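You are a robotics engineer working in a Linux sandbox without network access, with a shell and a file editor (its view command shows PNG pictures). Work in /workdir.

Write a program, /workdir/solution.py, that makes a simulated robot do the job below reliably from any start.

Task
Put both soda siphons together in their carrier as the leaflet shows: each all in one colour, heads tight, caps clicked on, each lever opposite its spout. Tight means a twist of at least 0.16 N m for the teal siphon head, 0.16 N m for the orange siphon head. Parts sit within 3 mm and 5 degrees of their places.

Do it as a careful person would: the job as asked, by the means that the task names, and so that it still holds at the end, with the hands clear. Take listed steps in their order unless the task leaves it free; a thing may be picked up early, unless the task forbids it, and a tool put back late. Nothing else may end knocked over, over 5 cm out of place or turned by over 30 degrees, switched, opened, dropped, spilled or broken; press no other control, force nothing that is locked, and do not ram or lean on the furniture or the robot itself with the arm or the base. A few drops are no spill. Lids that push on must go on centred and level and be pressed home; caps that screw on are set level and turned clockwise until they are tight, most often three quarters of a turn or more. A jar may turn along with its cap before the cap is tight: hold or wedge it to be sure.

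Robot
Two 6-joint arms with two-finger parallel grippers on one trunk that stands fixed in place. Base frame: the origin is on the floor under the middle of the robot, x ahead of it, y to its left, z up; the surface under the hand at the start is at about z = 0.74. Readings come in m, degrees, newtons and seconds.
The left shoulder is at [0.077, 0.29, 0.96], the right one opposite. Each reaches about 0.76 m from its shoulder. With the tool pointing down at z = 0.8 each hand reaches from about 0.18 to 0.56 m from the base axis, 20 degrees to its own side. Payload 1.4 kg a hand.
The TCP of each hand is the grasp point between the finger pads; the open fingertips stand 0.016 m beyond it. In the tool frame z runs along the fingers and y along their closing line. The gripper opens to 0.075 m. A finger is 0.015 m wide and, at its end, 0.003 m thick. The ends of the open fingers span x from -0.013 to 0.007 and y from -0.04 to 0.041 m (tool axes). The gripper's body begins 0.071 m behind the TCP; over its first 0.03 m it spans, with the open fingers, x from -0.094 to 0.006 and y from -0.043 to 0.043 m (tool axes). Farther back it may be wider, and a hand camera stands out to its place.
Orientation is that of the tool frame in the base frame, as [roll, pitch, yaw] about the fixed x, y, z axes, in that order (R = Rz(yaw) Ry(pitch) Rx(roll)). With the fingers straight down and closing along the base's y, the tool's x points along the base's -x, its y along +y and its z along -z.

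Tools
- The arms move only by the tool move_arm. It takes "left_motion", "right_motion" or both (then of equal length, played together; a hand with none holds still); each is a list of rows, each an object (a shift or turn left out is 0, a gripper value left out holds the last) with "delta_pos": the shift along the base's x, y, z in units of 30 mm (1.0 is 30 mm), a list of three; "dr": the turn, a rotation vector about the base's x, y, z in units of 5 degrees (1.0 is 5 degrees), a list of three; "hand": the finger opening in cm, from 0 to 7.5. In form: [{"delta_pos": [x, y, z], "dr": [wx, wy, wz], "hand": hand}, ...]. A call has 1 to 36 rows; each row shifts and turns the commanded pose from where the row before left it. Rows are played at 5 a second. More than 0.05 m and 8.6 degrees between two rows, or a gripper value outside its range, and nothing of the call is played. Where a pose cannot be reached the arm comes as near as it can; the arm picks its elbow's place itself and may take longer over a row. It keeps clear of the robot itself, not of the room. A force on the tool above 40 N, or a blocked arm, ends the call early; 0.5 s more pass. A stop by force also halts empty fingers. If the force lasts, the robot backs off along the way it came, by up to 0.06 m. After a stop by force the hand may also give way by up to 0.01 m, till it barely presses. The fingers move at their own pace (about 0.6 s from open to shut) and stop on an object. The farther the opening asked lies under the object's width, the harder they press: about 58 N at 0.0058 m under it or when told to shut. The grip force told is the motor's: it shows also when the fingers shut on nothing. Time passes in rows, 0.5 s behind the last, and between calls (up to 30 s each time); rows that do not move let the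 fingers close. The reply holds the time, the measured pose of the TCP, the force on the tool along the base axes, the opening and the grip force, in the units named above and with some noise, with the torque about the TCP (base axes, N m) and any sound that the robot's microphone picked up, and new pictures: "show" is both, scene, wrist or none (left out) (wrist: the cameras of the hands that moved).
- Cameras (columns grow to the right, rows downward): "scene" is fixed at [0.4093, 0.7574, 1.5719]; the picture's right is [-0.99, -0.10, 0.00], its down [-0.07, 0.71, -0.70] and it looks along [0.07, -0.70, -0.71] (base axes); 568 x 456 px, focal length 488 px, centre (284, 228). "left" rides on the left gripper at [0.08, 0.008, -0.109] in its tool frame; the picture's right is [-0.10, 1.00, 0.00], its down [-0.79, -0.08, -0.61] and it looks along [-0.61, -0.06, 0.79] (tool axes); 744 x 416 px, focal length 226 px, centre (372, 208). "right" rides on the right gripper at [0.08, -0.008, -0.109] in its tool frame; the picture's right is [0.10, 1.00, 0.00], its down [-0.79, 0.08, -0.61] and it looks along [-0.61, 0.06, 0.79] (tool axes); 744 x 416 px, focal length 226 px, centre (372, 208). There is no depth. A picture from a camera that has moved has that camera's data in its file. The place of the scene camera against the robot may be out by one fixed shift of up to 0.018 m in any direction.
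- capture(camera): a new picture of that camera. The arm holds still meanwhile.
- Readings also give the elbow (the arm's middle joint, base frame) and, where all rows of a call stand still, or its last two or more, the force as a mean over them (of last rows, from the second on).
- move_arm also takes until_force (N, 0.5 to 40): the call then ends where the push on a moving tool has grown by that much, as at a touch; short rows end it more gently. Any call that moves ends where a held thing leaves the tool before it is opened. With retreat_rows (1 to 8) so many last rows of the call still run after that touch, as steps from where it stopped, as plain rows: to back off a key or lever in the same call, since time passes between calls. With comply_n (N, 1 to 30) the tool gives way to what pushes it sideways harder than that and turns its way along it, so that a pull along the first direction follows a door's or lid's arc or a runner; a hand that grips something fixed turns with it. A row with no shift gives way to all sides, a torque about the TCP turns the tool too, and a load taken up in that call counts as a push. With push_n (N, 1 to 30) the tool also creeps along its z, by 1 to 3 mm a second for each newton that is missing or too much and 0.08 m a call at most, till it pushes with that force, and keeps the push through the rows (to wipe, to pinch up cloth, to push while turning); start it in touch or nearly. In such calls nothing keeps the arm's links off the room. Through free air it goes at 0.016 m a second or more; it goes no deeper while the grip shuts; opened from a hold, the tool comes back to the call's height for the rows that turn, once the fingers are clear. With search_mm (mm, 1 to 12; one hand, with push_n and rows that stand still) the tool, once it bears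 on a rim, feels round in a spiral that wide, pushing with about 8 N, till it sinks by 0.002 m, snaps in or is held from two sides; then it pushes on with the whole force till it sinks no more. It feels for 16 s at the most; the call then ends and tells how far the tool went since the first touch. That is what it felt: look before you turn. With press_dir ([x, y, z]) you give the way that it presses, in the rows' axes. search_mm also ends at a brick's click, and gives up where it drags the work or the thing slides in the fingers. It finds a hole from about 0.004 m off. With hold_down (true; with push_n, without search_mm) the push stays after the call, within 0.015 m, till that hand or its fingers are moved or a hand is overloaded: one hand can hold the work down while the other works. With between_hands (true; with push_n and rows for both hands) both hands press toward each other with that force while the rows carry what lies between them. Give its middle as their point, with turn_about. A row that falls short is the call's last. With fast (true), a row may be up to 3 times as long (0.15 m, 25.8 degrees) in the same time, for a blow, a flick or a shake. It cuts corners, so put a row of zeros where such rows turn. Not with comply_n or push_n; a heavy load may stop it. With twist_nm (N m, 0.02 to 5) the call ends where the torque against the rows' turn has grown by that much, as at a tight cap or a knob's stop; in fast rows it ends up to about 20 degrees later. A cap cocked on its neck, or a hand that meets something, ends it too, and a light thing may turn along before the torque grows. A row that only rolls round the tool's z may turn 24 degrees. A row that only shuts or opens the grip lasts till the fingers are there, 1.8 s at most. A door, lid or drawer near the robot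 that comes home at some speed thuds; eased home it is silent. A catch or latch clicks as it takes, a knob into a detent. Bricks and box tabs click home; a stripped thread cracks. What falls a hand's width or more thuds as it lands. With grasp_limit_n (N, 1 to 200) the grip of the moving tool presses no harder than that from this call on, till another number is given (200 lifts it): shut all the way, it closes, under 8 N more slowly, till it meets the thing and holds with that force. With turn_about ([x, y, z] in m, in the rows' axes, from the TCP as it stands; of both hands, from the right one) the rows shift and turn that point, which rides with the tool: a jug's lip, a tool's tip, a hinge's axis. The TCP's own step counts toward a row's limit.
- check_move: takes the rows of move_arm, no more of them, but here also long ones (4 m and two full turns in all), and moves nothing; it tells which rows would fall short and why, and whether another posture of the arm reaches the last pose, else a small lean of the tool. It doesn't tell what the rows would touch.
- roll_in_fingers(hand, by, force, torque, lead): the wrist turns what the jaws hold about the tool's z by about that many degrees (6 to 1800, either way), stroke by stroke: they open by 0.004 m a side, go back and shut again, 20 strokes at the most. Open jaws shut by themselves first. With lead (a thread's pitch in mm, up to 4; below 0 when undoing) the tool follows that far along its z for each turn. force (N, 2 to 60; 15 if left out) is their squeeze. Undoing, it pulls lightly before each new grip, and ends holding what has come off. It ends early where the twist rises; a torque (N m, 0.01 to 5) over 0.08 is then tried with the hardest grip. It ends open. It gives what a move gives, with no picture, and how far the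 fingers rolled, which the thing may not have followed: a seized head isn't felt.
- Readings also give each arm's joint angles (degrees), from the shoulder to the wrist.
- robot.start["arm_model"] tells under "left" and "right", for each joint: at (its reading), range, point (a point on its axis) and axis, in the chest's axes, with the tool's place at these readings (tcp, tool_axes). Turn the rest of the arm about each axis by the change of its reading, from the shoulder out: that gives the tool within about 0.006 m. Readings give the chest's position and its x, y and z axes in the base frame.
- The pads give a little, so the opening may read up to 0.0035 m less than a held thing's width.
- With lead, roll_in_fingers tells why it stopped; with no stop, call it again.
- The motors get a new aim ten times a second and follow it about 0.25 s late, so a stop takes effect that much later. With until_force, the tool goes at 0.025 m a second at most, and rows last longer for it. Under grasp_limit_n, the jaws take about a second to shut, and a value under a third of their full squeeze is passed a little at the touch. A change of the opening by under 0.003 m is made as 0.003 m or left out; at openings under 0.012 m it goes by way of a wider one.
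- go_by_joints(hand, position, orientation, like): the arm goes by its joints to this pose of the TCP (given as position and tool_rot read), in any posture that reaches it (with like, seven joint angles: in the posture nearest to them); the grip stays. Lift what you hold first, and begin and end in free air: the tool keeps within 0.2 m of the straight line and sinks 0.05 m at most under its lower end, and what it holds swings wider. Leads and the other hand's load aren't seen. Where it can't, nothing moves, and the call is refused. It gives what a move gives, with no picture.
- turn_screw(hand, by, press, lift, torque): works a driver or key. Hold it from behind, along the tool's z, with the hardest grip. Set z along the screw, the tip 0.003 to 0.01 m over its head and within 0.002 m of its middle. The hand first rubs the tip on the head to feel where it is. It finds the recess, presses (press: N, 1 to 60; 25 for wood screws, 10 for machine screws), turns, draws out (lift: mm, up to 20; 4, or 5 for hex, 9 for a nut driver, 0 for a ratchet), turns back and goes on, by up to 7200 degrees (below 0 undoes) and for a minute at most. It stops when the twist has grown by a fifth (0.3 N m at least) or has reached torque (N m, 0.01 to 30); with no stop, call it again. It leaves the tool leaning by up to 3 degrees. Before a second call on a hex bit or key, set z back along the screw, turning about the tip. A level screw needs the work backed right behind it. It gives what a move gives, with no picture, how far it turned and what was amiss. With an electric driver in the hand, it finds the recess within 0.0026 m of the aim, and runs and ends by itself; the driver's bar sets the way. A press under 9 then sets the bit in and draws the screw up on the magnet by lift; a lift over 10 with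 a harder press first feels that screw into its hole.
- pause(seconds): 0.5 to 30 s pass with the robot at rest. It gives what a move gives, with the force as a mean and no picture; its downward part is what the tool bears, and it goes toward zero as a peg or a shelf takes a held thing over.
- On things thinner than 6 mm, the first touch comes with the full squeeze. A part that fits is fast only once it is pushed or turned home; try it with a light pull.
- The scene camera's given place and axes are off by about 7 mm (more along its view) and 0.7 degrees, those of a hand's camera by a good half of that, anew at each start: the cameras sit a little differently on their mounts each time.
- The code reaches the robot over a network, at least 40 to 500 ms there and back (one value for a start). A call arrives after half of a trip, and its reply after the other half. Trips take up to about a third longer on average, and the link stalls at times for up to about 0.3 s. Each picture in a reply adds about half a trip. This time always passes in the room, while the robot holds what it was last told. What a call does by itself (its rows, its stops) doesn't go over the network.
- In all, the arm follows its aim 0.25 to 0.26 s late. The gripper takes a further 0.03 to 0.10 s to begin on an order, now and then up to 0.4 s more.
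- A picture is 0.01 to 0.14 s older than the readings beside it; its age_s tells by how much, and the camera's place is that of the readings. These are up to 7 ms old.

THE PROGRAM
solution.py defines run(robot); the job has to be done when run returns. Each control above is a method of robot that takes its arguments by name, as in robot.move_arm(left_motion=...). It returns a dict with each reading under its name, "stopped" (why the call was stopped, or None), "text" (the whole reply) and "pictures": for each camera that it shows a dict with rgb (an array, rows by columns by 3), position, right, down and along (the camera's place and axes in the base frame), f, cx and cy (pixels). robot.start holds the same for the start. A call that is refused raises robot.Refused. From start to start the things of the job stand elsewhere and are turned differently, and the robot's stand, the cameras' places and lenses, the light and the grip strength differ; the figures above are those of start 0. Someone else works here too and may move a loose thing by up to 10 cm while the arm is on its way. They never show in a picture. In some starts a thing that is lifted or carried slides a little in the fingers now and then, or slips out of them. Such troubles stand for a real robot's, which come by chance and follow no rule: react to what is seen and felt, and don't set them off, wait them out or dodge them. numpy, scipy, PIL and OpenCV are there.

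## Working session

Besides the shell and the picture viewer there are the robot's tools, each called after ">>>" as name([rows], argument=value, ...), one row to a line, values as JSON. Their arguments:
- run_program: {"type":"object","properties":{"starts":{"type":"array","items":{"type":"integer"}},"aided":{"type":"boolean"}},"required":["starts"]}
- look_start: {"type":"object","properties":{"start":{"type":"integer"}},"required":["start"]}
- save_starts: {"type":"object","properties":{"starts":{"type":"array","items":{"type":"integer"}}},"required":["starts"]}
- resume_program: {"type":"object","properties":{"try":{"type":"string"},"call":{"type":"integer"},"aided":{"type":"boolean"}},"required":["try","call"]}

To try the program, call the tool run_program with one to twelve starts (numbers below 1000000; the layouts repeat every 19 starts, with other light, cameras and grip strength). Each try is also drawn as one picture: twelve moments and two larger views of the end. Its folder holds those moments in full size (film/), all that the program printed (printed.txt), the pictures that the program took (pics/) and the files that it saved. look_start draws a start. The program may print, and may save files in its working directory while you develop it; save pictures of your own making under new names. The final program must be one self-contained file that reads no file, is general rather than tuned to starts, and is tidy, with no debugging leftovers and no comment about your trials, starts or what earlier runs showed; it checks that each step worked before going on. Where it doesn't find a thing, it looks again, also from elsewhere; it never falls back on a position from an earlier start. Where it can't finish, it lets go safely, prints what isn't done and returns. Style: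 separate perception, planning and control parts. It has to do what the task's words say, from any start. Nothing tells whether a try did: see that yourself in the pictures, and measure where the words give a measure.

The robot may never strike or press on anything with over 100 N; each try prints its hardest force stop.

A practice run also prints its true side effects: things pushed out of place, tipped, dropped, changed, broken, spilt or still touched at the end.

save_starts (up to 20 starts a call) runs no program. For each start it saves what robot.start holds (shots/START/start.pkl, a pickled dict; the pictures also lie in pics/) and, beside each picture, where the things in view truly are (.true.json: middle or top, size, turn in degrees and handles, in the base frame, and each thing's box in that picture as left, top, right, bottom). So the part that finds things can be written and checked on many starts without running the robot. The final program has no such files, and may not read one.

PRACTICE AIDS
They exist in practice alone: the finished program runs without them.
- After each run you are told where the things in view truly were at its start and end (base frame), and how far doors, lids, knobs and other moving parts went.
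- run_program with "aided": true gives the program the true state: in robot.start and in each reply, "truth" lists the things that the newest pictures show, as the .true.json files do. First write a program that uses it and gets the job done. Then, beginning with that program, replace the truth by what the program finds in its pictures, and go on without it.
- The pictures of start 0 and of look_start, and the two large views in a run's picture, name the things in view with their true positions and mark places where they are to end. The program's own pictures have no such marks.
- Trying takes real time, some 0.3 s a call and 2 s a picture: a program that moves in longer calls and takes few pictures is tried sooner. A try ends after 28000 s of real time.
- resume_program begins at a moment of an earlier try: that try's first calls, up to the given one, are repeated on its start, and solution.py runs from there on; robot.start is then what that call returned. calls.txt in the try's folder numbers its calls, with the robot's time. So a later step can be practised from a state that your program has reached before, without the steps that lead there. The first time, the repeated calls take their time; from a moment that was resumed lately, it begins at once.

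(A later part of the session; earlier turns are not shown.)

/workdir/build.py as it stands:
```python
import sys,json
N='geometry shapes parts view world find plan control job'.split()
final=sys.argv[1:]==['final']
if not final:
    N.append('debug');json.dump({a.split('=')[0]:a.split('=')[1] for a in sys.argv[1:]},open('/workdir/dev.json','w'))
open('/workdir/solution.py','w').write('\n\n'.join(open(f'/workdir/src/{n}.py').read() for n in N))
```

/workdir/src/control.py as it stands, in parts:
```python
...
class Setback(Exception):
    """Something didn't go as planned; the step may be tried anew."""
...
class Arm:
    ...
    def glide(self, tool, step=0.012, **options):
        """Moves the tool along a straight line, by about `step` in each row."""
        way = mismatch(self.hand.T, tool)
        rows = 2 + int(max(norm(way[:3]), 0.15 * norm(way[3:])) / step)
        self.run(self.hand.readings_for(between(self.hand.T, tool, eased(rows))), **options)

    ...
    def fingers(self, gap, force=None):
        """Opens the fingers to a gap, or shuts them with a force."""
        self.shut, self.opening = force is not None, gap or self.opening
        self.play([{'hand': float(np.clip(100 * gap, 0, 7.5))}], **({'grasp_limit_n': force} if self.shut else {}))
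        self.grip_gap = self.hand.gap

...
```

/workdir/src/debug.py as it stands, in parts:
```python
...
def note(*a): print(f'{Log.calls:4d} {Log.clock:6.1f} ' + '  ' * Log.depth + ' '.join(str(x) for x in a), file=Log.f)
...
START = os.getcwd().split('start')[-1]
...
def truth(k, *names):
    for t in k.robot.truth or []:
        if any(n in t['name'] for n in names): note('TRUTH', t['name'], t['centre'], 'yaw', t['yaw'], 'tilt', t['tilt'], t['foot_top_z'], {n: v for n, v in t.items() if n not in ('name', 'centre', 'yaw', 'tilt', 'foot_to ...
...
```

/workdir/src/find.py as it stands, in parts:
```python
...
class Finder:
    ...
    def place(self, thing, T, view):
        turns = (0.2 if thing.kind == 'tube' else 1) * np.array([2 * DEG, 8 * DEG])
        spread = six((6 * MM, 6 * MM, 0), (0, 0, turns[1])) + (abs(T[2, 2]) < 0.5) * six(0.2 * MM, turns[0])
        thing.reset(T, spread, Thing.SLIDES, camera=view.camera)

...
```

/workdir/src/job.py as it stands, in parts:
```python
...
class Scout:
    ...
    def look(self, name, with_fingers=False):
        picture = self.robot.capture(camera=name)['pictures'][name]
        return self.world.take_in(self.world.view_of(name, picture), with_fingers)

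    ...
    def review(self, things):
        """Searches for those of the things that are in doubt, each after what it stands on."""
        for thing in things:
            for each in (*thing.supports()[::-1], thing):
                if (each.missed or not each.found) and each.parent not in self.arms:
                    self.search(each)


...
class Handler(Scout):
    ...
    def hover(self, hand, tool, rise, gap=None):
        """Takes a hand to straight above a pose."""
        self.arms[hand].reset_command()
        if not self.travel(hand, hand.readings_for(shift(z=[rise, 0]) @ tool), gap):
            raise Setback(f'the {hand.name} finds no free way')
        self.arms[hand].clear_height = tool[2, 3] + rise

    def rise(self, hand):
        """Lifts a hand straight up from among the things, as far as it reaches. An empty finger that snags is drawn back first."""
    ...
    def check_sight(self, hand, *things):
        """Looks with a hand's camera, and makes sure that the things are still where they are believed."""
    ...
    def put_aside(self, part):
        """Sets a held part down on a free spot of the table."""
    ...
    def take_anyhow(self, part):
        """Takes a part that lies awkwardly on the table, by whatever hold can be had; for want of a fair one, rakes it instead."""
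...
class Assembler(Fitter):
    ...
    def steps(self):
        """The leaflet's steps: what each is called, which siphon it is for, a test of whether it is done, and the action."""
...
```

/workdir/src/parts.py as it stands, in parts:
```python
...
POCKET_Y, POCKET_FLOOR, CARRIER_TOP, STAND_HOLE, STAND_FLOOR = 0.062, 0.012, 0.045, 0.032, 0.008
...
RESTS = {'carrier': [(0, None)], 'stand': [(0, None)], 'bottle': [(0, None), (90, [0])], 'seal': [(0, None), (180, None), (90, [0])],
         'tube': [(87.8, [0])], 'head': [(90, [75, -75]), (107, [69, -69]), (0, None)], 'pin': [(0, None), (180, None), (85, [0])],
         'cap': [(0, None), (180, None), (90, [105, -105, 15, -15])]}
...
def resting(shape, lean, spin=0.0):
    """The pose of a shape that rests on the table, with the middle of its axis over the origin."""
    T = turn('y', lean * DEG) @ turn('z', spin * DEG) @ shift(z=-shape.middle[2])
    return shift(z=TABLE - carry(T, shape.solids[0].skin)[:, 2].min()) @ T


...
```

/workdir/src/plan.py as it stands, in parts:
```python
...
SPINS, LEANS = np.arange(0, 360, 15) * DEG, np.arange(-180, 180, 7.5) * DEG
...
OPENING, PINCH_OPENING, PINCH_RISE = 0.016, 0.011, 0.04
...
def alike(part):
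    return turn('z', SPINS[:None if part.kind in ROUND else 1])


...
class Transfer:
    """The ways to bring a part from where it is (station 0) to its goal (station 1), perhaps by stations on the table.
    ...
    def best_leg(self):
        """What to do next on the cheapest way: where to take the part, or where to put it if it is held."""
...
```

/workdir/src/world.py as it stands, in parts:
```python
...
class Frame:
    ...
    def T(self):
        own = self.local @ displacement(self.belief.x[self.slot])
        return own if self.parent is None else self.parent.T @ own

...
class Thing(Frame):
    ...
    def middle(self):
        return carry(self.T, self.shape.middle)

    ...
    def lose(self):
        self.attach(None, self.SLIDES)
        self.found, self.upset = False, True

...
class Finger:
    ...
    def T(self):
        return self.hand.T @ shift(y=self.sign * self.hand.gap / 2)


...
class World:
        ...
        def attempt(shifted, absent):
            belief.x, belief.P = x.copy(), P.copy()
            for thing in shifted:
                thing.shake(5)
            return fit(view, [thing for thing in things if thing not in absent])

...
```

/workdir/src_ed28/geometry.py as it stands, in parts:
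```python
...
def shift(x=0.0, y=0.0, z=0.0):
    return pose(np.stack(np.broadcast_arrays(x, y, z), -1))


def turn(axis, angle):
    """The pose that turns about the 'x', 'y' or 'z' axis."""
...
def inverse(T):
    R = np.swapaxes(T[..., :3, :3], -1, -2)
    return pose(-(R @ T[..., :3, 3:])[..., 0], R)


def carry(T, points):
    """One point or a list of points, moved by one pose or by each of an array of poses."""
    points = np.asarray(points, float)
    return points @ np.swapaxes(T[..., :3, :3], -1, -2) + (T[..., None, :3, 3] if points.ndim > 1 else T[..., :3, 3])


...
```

```bash
cd /workdir && cat > e16.py <<'EOF'
def script(k):
    """far heads raked then taken; parts let fall on the carrier's top"""
    k.attempt(k.survey,False);w=k.world;lay=int(START)%19;ok=True
    def move(part):
        def action():
            k.review([part]);truth(k,part.kind)
            for _ in range(3):
                if part.parent not in k.arms: k.take_anyhow(part)
            k.put_aside(part);truth(k,part.kind);note('NOW',part.middle,part.T[:3,2])
        return action
    if lay in (3,8):
        part=max((*w.heads,*w.pins,*w.caps),key=lambda p:p.middle[0]);truth(k,part.kind)
        ok=any(k.attempt(k.clear_the_way,i>0 or not ok) for i in range(3))
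        ok=any(k.attempt(move(part),i>0 or not ok) for i in range(4))
        return
    n=int(START)%6
    for st in k.steps()[:2 if n%2 else 1]:
        ok=any(k.attempt(st.action,i>0 or not ok) for i in range(3))
    part=[w.seals[0],w.pins[0],w.caps[0],w.seals[1],w.pins[1],w.seals[0]][n]
    def drop():
        for _ in range(3):
            if part.parent not in k.arms: k.take_anyhow(part)
        lean=0 if part.kind!='pin' else RESTS['pin'][1][0]
        for x,y,leans in [(0,0,[lean,0]),(-0.02,0,[lean,0])]:
          for l in leans:
            rests=np.array([turn('z',yaw)@resting(part.shape,l,0) for yaw in SPINS[::2]])
            c=carry(w.carrier.T,(x*np.sign(w.carrier.T[0,0]),y,0))
            places=np.concatenate([shift(c[0],c[1],CARRIER_TOP+0.008)@r@alike(part) for r in rests])
            leg=Transfer(w,part,places,(0,0.06)).best_leg()
            if leg is not None: break
          if leg is not None: break
        if leg is None: raise Setback('no leg')
        hand=leg.hand;k.hover(hand,leg.tool,leg.rise);k.check_sight(hand)
        k.arms[hand].glide(leg.place@inverse(part.T)@hand.T)
        k.arms[hand].fingers(hand.gap+OPENING);part.lose();k.rise(hand);k.look('scene');note('DROPPED');truth(k,part.kind)
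    ok=k.attempt(drop,not ok)
    ok=any(k.attempt(move(part),i>0 or not ok) for i in range(3))
EOF
cat src/parts.py; grep -n "def lose" -A14 src/world.py; cat src/find.py
```

```text
# ======================================================================================
# Models: the parts and the robot
# ======================================================================================

POCKET_Y, POCKET_FLOOR, CARRIER_TOP, STAND_HOLE, STAND_FLOOR = 0.062, 0.012, 0.045, 0.032, 0.008
PROFILES = {
    'bottle': [(0, 0), (35.2, 0), (37.9, 3), (37.9, 78), (37, 87), (34, 95), (28.5, 102), (20.7, 108), (15.8, 114), (15.8, 138),
               (14.7, 139), (14.7, 153.6), (14, 155), (9.2, 155), (9.2, 10), (0, 10)],
    'seal': [(4.5, 0), (7.5, 0), (8.7, 2), (8.7, 7), (13.5, 7), (13.5, 15), (5.8, 15), (4.5, 13.5)],
    'tube': [(0, 0), (4, 0), (4, 130), (9, 130), (9, 142), (0, 142)],
    'head': [(15.4, 0), (20.6, 0), (20.6, 30.9), (17.7, 35.5), (16.6, 37.8), (16.6, 46.3), (12.6, 46.3), (12.6, 55.8), (6.5, 55.8),
             (6.5, 37), (15.4, 37)],
    'pin': [(0, 0), (5.2, 0), (5.8, 1.1), (5.8, 21.4), (7.8, 21.4), (7.8, 30.9), (7.4, 32), (0, 32)],
    'cap': [(13, 0), (16.8, 0), (16.8, 22.2), (11.9, 27.1), (0, 27.1), (0, 23), (13, 23)],
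}
SPOUT = [(17, 0, 31.1), (33, 0, 33.4), (44.6, 0, 27.3), (48, 0, 16.2)]
LEVER = [(-13, 20.1), (-30.7, 21.1), (-45.5, 12.5)]
LEAFLET = (420, 297, 27)
# How a part can rest on the table, the usual way first: its lean from upright, and the turns about its own axis that go with it.
RESTS = {'carrier': [(0, None)], 'stand': [(0, None)], 'bottle': [(0, None), (90, [0])], 'seal': [(0, None), (180, None), (90, [0])],
         'tube': [(87.8, [0])], 'head': [(90, [75, -75]), (107, [69, -69]), (0, None)], 'pin': [(0, None), (180, None), (85, [0])],
         'cap': [(0, None), (180, None), (90, [105, -105, 15, -15])]}
ROUND = ('bottle', 'seal', 'tube', 'pin')
WEIGHTS = {'bottle': 1.0, 'seal': 0, 'tube': 0, 'head': 0.4, 'pin': 0.2, 'cap': 0.1}


def part_shape(kind, colour):
    """A part stands on z = 0; a head's spout points along x, and a cap's lever the other way."""
    if kind == 'carrier':
        pockets = [Lathe(colour, [(0, 12), (39.4, 12), (39.4, 45), (0, 45)], shift(y=y)) for y in (POCKET_Y, -POCKET_Y)]
        return Shape([box(colour, (-55, 55), (-122, 122), (0, 45))], pockets)
    if kind == 'stand':
        return Shape([box(colour, (-55, 55), (-35, 35), (0, 8)), box(colour, (-55, 55), (-20, 20), (8, 58))])
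    if kind == 'leaflet':
        w, h, lean = LEAFLET
        return Shape([box(colour, (0, 4), (-w / 2, w / 2), (0, h), turn('y', lean * DEG))])
    solids = [Lathe(colour, PROFILES[kind])]
    if kind == 'head':
        solids += [rod('steel', a, b, 3.7) for a, b in zip(SPOUT, SPOUT[1:])]
    if kind == 'cap':
        solids += [Hull('steel', [(x, y, z + t) for x, z in ends for y in (-5, 5) for t in (0, 3)]) for ends in zip(LEVER, LEVER[1:])]
    return Shape(solids)


def resting(shape, lean, spin=0.0):
    """The pose of a shape that rests on the table, with the middle of its axis over the origin."""
    T = turn('y', lean * DEG) @ turn('z', spin * DEG) @ shift(z=-shape.middle[2])
    return shift(z=TABLE - carry(T, shape.solids[0].skin)[:, 2].min()) @ T


# Cuts through a finger: z, the far edge's x, and the thickness at the near and the far edge.
FINGER = [(16, -4.4, 2.2, 2.2), (12, -9.7, 3, 3), (-11, -27, 7.05, 4), (-27, -40, 13.7, 7), (-40, -57, 19, 12), (-51, -82, 23.5, 18)]
FINGER_NEAR = 6.2


def finger_shape(sign):
    cuts = [[(x, sign * y, z) for x, thick in ((FINGER_NEAR, near), (far_x, far)) for y in (0, thick)] for z, far_x, near, far in FINGER]
    return Shape([Hull('black', a + b) for a, b in zip(cuts, cuts[1:])] + [box('black', (-88, 6), (0, sign * 23.5), (-68, -51))])


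FINGERS = {sign: finger_shape(sign) for sign in (1, -1)}
PALM = Shape([box('black', (-94, 6), (-46, 46), (-101, -62)), rod('black', (-44, 0, -200), (-44, 0, -101), 32)])
CAMERA_BODY = Shape([box('black', (-12, 12), (-15, 15), (-31, 0), shift(0.08, 0, -0.109) @ turn('y', -37.7 * DEG)),
                     rod('black', (-20, 0, -135), (88, 0, -125), 9)])
WALL = Shape([box('paint', (-400, 1200), (-200, -20), (600, 1600))])
# The arm's links as rods: the joint that carries one, its ends and its radius.
RODS = [(1, (0, 0, 20), (0, 0, 300), 48), (2, (-25, 0, 58), (245, 0, 60), 40), (3, (0, 0, -100), (0, 0, 30), 40),
        (3, (0, 0, -74), (85, 0, -74), 34)]
LINKS = [(joint, Shape([rod('black', a, b, radius)])) for joint, a, b, radius in RODS]
135:    def lose(self):
136-        self.attach(None, self.SLIDES)
137-        self.found, self.upset = False, True
138-
139-    def supports(self):
140-        """The things under this one, from the top down."""
141-        return [self.parent, *self.parent.supports()] if isinstance(self.parent, Thing) else []
142-
143-    def expect(self, T, spread, frame=None):
144-        """Takes as evidence that the thing lies at T, a pose that rides on `frame`."""
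145-        self.belief.observe(self.against(frame, T[:3, 3]), mismatch(self.T, T), spread)
146-
147-
148-class Hand(Frame):
149-    """Where a tool truly is: the readings, with offsets, give and backlash in the joints, and some wobble."""
# ======================================================================================
# Perception: finding things
# ======================================================================================

TABLE_X, TABLE_WIDTH = (0.17, 0.95), 1.33
HIGHLIGHT = cv2.getStructuringElement(cv2.MORPH_ELLIPSE, (27, 27))  # gaps in a glossy thing's colour, at the scale of matching


class Finder:
    """Looks for things on the table in some views, wherever nothing else is known to be."""
    CLEAR_SPIN, NUDGES = 15, np.arange(-3.75, 4, 0.5) * DEG

    def __init__(self, world, views):
        self.world, self.views = world, views
        for view in views:
            view.T = view.camera.T

    def uncovered(self, view, thing):
        """255 where the picture shows neither the robot nor another known thing."""
        cover = view.robot_cover.copy()
        for other in self.world.things:
            if other is self.world.carrier and other.found and thing.upset and thing.small:
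                cover |= self.bare_wood(view)
            elif other.rides_on(thing) and other.colour not in GREYS:
                cover[view.masks[other.colour] > 127] = 255
            elif other in self.world.known() and other not in (thing, self.world.leaflet):
                view.paint(cover, other.shape.solids, other.T)
        return 255 - cv2.dilate(cover, np.ones((3, 3), np.uint8))

    def bare_wood(self, view):
        """255 where the carrier shows, and not something that has dropped on it."""
        carrier, wood = self.world.carrier, np.zeros_like(view.robot_cover)
        view.paint(wood, carrier.shape.solids, carrier.T)
        wood[view.masks['wood'] < 64] = 0
        return wood

    @staticmethod
    def match(view, free, thing, T, slack):
        """Slides the silhouette up to `slack` pixels over its colour: the best score, the share in view, the slide."""
        pixels, depths = view.project(carry(T, thing.shape.skin[::7]))
        if not view.shows(pixels, depths).any() or depths.min() < 0.03:
            return 0.0, 0.0, np.zeros(2)
        extent = np.ptp(pixels, axis=0)
        scale = min(3.0, 44 / extent.max())
        corner, size = pixels.min(0) - 6 / scale, (extent * scale).astype(int) + 13
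        inside = np.zeros(size[::-1], np.uint8)
        view.paint(inside, [s for s in thing.shape.solids if s.colour == thing.colour], T, corner, scale, 1)
        ring = cv2.dilate(inside, np.ones((7, 7), np.uint8)) - inside
        pad = int(slack * scale) + 1
        warp = np.column_stack([np.eye(2) * scale, (0.5 - corner) * scale - 0.5 + pad])
        mask, free = (cv2.warpAffine(image, warp, tuple(size + 2 * pad)) / np.float32(255) for image in (view.masks[thing.colour], free))
        mask = (mask + cv2.morphologyEx(mask, cv2.MORPH_CLOSE, HIGHLIGHT) * 3) / 4
        seen = cv2.matchTemplate(free, inside.astype(np.float32), cv2.TM_CCORR)
        scores = cv2.matchTemplate(mask * free, (2.0 * inside - 0.8 * ring).astype(np.float32), cv2.TM_CCORR) - seen
        best, area = np.unravel_index(scores.argmax(), scores.shape), max(1, inside.sum())
        weight = min(1.0, math.sqrt(area) / scale / 20)
        return weight * scores[best] / area, weight * seen[best] / area, (np.array(best[::-1]) - pad) / scale

    def possible(self, view, point, level):
        """Whether a thing at a point would rest on the table or the carrier, as its level says, and not under or behind the leaflet."""
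        leaflet, carrier = self.world.leaflet, self.world.carrier
        own, eye = carry(inverse(leaflet.T), [point, view.T[:3, 3]])
        screened = own[0] > -0.01 and abs(own[1]) < LEAFLET[0] * MM / 2 or leaflet.shape.hides(own[None], eye)[0]
        on_carrier = carrier.found and (abs(carry(inverse(carrier.T), point)) < carrier.shape.skin.max(0) + 3 * MM)[:2].all()
        return (TABLE_X[0] < point[0] < TABLE_X[1] and -0.06 < point[1] - self.world.table_edge < TABLE_WIDTH
                and on_carrier == (level > 0) and not (leaflet.found and screened))

    def guesses(self, view, free, thing, near):
        """For each patch of the thing's colour and each way to rest, the poses that fit the patch best."""
        patches = cv2.morphologyEx((view.masks[thing.colour] & free > 127).astype(np.uint8), cv2.MORPH_CLOSE, np.ones((3, 3), np.uint8))
        _, _, stats, middles = cv2.connectedComponentsWithStats(patches)
        rests, levels = RESTS[thing.kind][:None if thing.upset else 1], (0, CARRIER_TOP)[:1 + (thing.upset and thing.small)]
        for (_, _, width, height, area), pixel in zip(stats[1:], middles[1:]):
            for (lean, spins), level in itertools.product(rests, levels) if area >= 8 else ():
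                rest = shift(z=level) @ resting(thing.shape, lean, spins[0] if spins else 0)
                spot = view.at_height(pixel, carry(rest, thing.shape.middle)[2])
                span = np.ptp(thing.shape.solids[0].skin, axis=0).mean() * view.f / view.project(spot)[1]
                if area < 0.1 * span ** 2 or not self.possible(view, spot, level) or near and norm(spot[:2] - near[0][:2]) > near[1]:
                    continue
                trials = []
                for yaw in range(0, 360, 15) if spins else range(0, 180, 6) if thing.kind in ('carrier', 'stand') else [0]:
                    T = shift(*spot[:2]) @ turn('z', yaw * DEG) @ rest
                    score, _, slide = self.match(view, free, thing, T, max(width, height, span) / 2)
                    trials.append((score, pose(view.at_height(pixel + slide, spot[2]) - spot) @ T))
                trials.sort(key=lambda trial: -trial[0])
                yield from (T for score, T in trials[:4] if score > 0.03 and self.possible(view, carry(T, thing.shape.middle), level))

    def agreement(self, frees, thing, T):
        """How well all the views bear out a pose, from -1 to 1."""
        results = [self.match(view, free, thing, T, 1.5 + 2 * MM * view.f / norm(T[:3, 3] - view.T[:3, 3]))
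                   for view, free in zip(self.views, frees)]
        return sum(result[0] for result in results) / (0.3 + sum(result[1] for result in results))

    def candidates(self, thing, near):
        """Poses on the table that differ in place or in how the axis points, the best supported first: each with its agreement and its view."""
        frees = [self.uncovered(view, thing) for view in self.views]
        guesses = [(T, self.agreement(frees, thing, T), view) for view, free in zip(self.views, frees) for T in self.guesses(view, free, thing, near)]
        chosen = []
        for guess in sorted(guesses, key=lambda guess: -guess[1]):
            if all(angle_between(guess[0][:3, 2], T[:3, 2]) > 12 * DEG or norm((guess[0] - T)[:2, 3]) > 0.015 for T, _, _ in chosen):
                chosen.append(guess)
        return [guess for guess in chosen[:16] if guess[1] > 0.6 * chosen[0][1]]

    def streaks(self, tube, near):
        """The same for a lying tube. It has the table's colour, but shows as a light streak where the views are laid flat on the table."""
        cell, leaflet, total, weights = 2 * MM, self.world.leaflet, 0, 1
        grid = np.stack(np.broadcast_arrays(np.arange(*TABLE_X, cell)[:, None], self.world.table_edge + np.arange(0, TABLE_WIDTH, cell),
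                                            TABLE + 6 * MM), -1)
        for view in self.views:
            free, (pixels, depths) = self.uncovered(view, tube), view.project(grid)
            view.paint(free, leaflet.shape.solids, about(leaflet.middle, np.diag([1.15, 1.15, 1.15, 1])) @ leaflet.T, value=0)
            seen = view.shows(pixels, depths) * (sample(free, pixels) > 127) * np.minimum(cell * view.f / np.maximum(depths, 0.02), 1)
            lighter = cv2.morphologyEx(sample(view.light, pixels), cv2.MORPH_TOPHAT, cv2.getStructuringElement(cv2.MORPH_ELLIPSE, (11, 11)))
            total, weights = total + seen * np.minimum(lighter / 20, 1), weights + seen
        behind, aside, _ = np.moveaxis(carry(inverse(leaflet.T), grid), -1, 0)
        allowed = (grid[..., 0] > TABLE_X[0] + 0.05) & ((behind < -0.02) | (abs(aside) > LEAFLET[1] * MM))
        if near:
            allowed &= norm((grid - near[0])[..., :2], axis=2) < near[1] + tube.shape.radius
        offsets, best = (np.indices((75, 75)) - 37) * cell, []
        for yaw in np.arange(0, 180, 3) * DEG:
            lengthwise, across = abs(np.tensordot(turn('z', -yaw)[:2, :2], offsets, 1))
            core, flanks = ((lengthwise < tube.shape.middle[2]) & (abs(across - middle) < 3 * MM) for middle in (0, 13 * MM))
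            scores = cv2.filter2D(total / weights, -1, core / core.sum() - flanks / flanks.sum()) * allowed
            best.append((scores.max(), yaw, *grid.reshape(-1, 3)[scores.argmax(), :2]))
        score, yaw, x, y = max(best)
        rest = resting(tube.shape, RESTS['tube'][0][0])
        return [(shift(x, y) @ turn('z', yaw + flip) @ shift(slide) @ rest, score - 0.12, self.views[-1])
                for slide in np.array([0, 7, -7, 14, -14, 21, -21]) * MM for flip in (0, math.pi)]

    def place(self, thing, T, view):
        turns = (0.2 if thing.kind == 'tube' else 1) * np.array([2 * DEG, 8 * DEG])
        spread = six((6 * MM, 6 * MM, 0), (0, 0, turns[1])) + (abs(T[2, 2]) < 0.5) * six(0.2 * MM, turns[0])
        thing.reset(T, spread, Thing.SLIDES, camera=view.camera)

    def trial(self, thing, T, view):
        """The share of the thing's edges that the views show once it is fitted from this pose."""
        belief, edges = self.world.belief, np.array([0.0, 10.0])
        x, P = belief.x.copy(), belief.P.copy()
        self.place(thing, T, view)
        views = sorted(self.views, key=lambda other: norm(T[:3, 3] - other.T[:3, 3]) / other.f)[:4]
        for other in views:
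            self.world.fit(other, [thing])
        for other in views:
            for sighting in self.world.fit(other, [thing]).values():
                edges += sighting.outline.spacing * np.array([np.sum(sighting.clear / (1 + (sighting.misses / 0.7) ** 2)), len(sighting.outline)])
        belief.x, belief.P, thing.found = x, P, False
        for other in views:
            other.T = other.camera.T
        return edges[0] / edges[1]

    def find(self, thing, near=None):
        """Puts a thing where the views show it. If they only hint at a place, that is returned; `near` is a point and a radius."""
        thing.found = False
        candidates = (self.streaks if thing.kind == 'tube' else self.candidates)(thing, near)
        good = [(self.with_spin(thing, T), view) for T, agreement, view in candidates if agreement > (0.15 if thing.kind == 'pin' else 0.25)]
        if good:
            doubtful = (thing.upset or thing.small) and len(good) > 1
            self.place(thing, *(max(good, key=lambda guess: self.trial(thing, *guess)) if doubtful else good[0]))
        return [carry(T, thing.shape.middle) for T, agreement, _ in candidates[:not good] if agreement > 0.05]

    def spin_scores(self, thing, T, spins):
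        """How well the spout or lever lies on edges in the pictures at each of these turns about the axis, and at nudges from it."""
        metal, body = Shape(thing.shape.solids[1:]), Shape(thing.shape.solids[:1])
        others = [(other.shape, other.T, 0) for other in self.world.known() if other is not thing]
        scores, offsets, poses = np.zeros((len(spins), len(self.NUDGES))), np.arange(-7, 7.1, 0.5), T @ turn('z', spins)
        for view in self.views:
            outlines = [Outline(view, metal, spun, 50) for spun in poses]
            drop_hidden(view, outlines, [(body, T, 0), *others, *view.robot_bodies])
            for row, outline, spun in zip(scores, outlines, poses):
                outline.keep(outline.rim | (thing.kind == 'cap'))
                if len(outline):
                    moves = np.outer(outline.slopes(view, spun)[1] @ adjoint(T)[:, 5], self.NUDGES).clip(-5, 5)
                    places = np.stack(np.broadcast_arrays(2 * (moves - offsets[0]), np.arange(len(outline))[:, None]), -1)
                    row += outline.spacing * (sample(outline.ridges(view, offsets), places) - 0.2).sum(0)
        return scores

    def spin_error(self, thing):
        """By how much a head or cap is turned about its own axis from where it is believed to be, and whether that shows clearly."""
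        spins = np.arange(-176, 180, 8) * DEG
        scores, errors = self.spin_scores(thing, thing.T, spins).ravel(), np.add.outer(spins, self.NUDGES).ravel()
        merits = scores - np.minimum((errors / (2 * DEG)) ** 2, self.CLEAR_SPIN) - abs(errors)
        weights = np.exp((merits - merits.max()) / 3) * (abs(errors - errors[merits.argmax()]) < 10 * DEG)
        error = np.average(errors, weights=weights)
        return error, scores[merits.argmax()] > self.CLEAR_SPIN and np.average((errors - error) ** 2, weights=weights) < (0.7 * DEG) ** 2

    def with_spin(self, thing, T):
        """Completes a pose that was found by colour alone; of two ways round, a fixture keeps the nearer."""
        if thing.kind in ('carrier', 'stand'):
            return T @ turn('z', math.pi * (T[:3, 0] @ thing.T[:3, 0] < 0))
        if thing.kind in ROUND:
            return T
        spins = np.arange(0, 360, 8) * DEG
        if abs(T[2, 2]) < 0.5:
            lean = angle_between(T[:3, 2], UP) / DEG
            spins = np.array(min(RESTS[thing.kind], key=lambda rest: abs(rest[0] - lean))[1]) * DEG
            T = T @ turn('z', math.pi - heading(T[2, :2] * [1, -1]))
        return T @ turn('z', spins[self.spin_scores(thing, T, spins).max(1).argmax()])

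    def leaflet_pose(self):
        """The pose at which the leaflet's rim has light paper inside and something darker outside."""
        width, height, lean = LEAFLET
        t = np.linspace(0.03, 0.97, 10)[:, None]
        corners = np.array([(0, -width / 2, 0), (0, -width / 2, height), (0, width / 2, height), (0, width / 2, 0)]) * MM
        sides = list(zip(corners, np.roll(corners, -1, 0)))
        rim = np.vstack([a + t * (b - a) for a, b in sides])
        outward = np.repeat([unit(np.cross(b - a, (-1, 0, 0))) for a, b in sides], len(t), 0)
        best, spans = np.array([0.75, 0, 0]), np.array([0.2, 0.5, 40 * DEG])
        for step in (0.02, 0.008, 0.003):
            trials = best + np.array(list(itertools.product(*(np.arange(-s, s + 1e-6, d) for s, d in zip(spans, np.array([1, 1, 4]) * step)))))
            poses = shift(trials[:, 0], trials[:, 1], TABLE) @ turn('z', trials[:, 2]) @ turn('y', lean * DEG)
            scores = np.zeros(len(trials))
            for view in self.views:
                light = cv2.GaussianBlur(view.light, (0, 0), 1.5)
                (inner, depths), (outer, _) = (view.project(carry(poses, rim + sign * step * outward)) for sign in (-0.7, 0.7))
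                clear = view.shows(inner, depths) & view.shows(outer, depths) & (sample(view.robot_cover, outer) == 0)
                inner, outer = sample(light, inner), sample(light, outer)
                scores += (clear * (inner > 110) * (np.clip((inner - outer) / 35, -1, 1) - 0.3)).sum(1) - 0.3 * (clear * (inner <= 110)).sum(1)
            best, spans = trials[scores.argmax()], np.array([2, 2, 8]) * step
        return shift(best[0], best[1], TABLE) @ turn('z', best[2])

    def table_edge(self):
        """The y at which the light table gives way to the dark wall, or None if that isn't in view."""
        ys, xs = np.arange(-0.95, -0.4, 0.004), np.arange(0.26, 0.85, 0.02)
        scores = np.zeros(len(ys))
        for view in self.views:
            strips = np.stack(np.broadcast_arrays(xs, np.append(ys + 0.015, ys - 0.015)[:, None], TABLE), -1)
            pixels, depths = view.project(strips)
            clear = np.logical_and(*np.split(view.shows(pixels, depths) & (sample(view.robot_cover, pixels) == 0), 2))
            inner, outer = np.split(sample(view.rgb, pixels).mean(-1), 2)
            scores += (clear * np.clip((inner - outer) / (inner + 1), -0.4, 0.4)).sum(1) / (0.2 + abs(view.T[1, 3] + 0.6))
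        return ys[scores.argmax()] if scores.max() > 3 else None
```

```bash
cd /workdir && python3 build.py script=e16.py cap=1700 && python3 -c "import ast;ast.parse(open('solution.py').read())"
```

```text
(no output)
```

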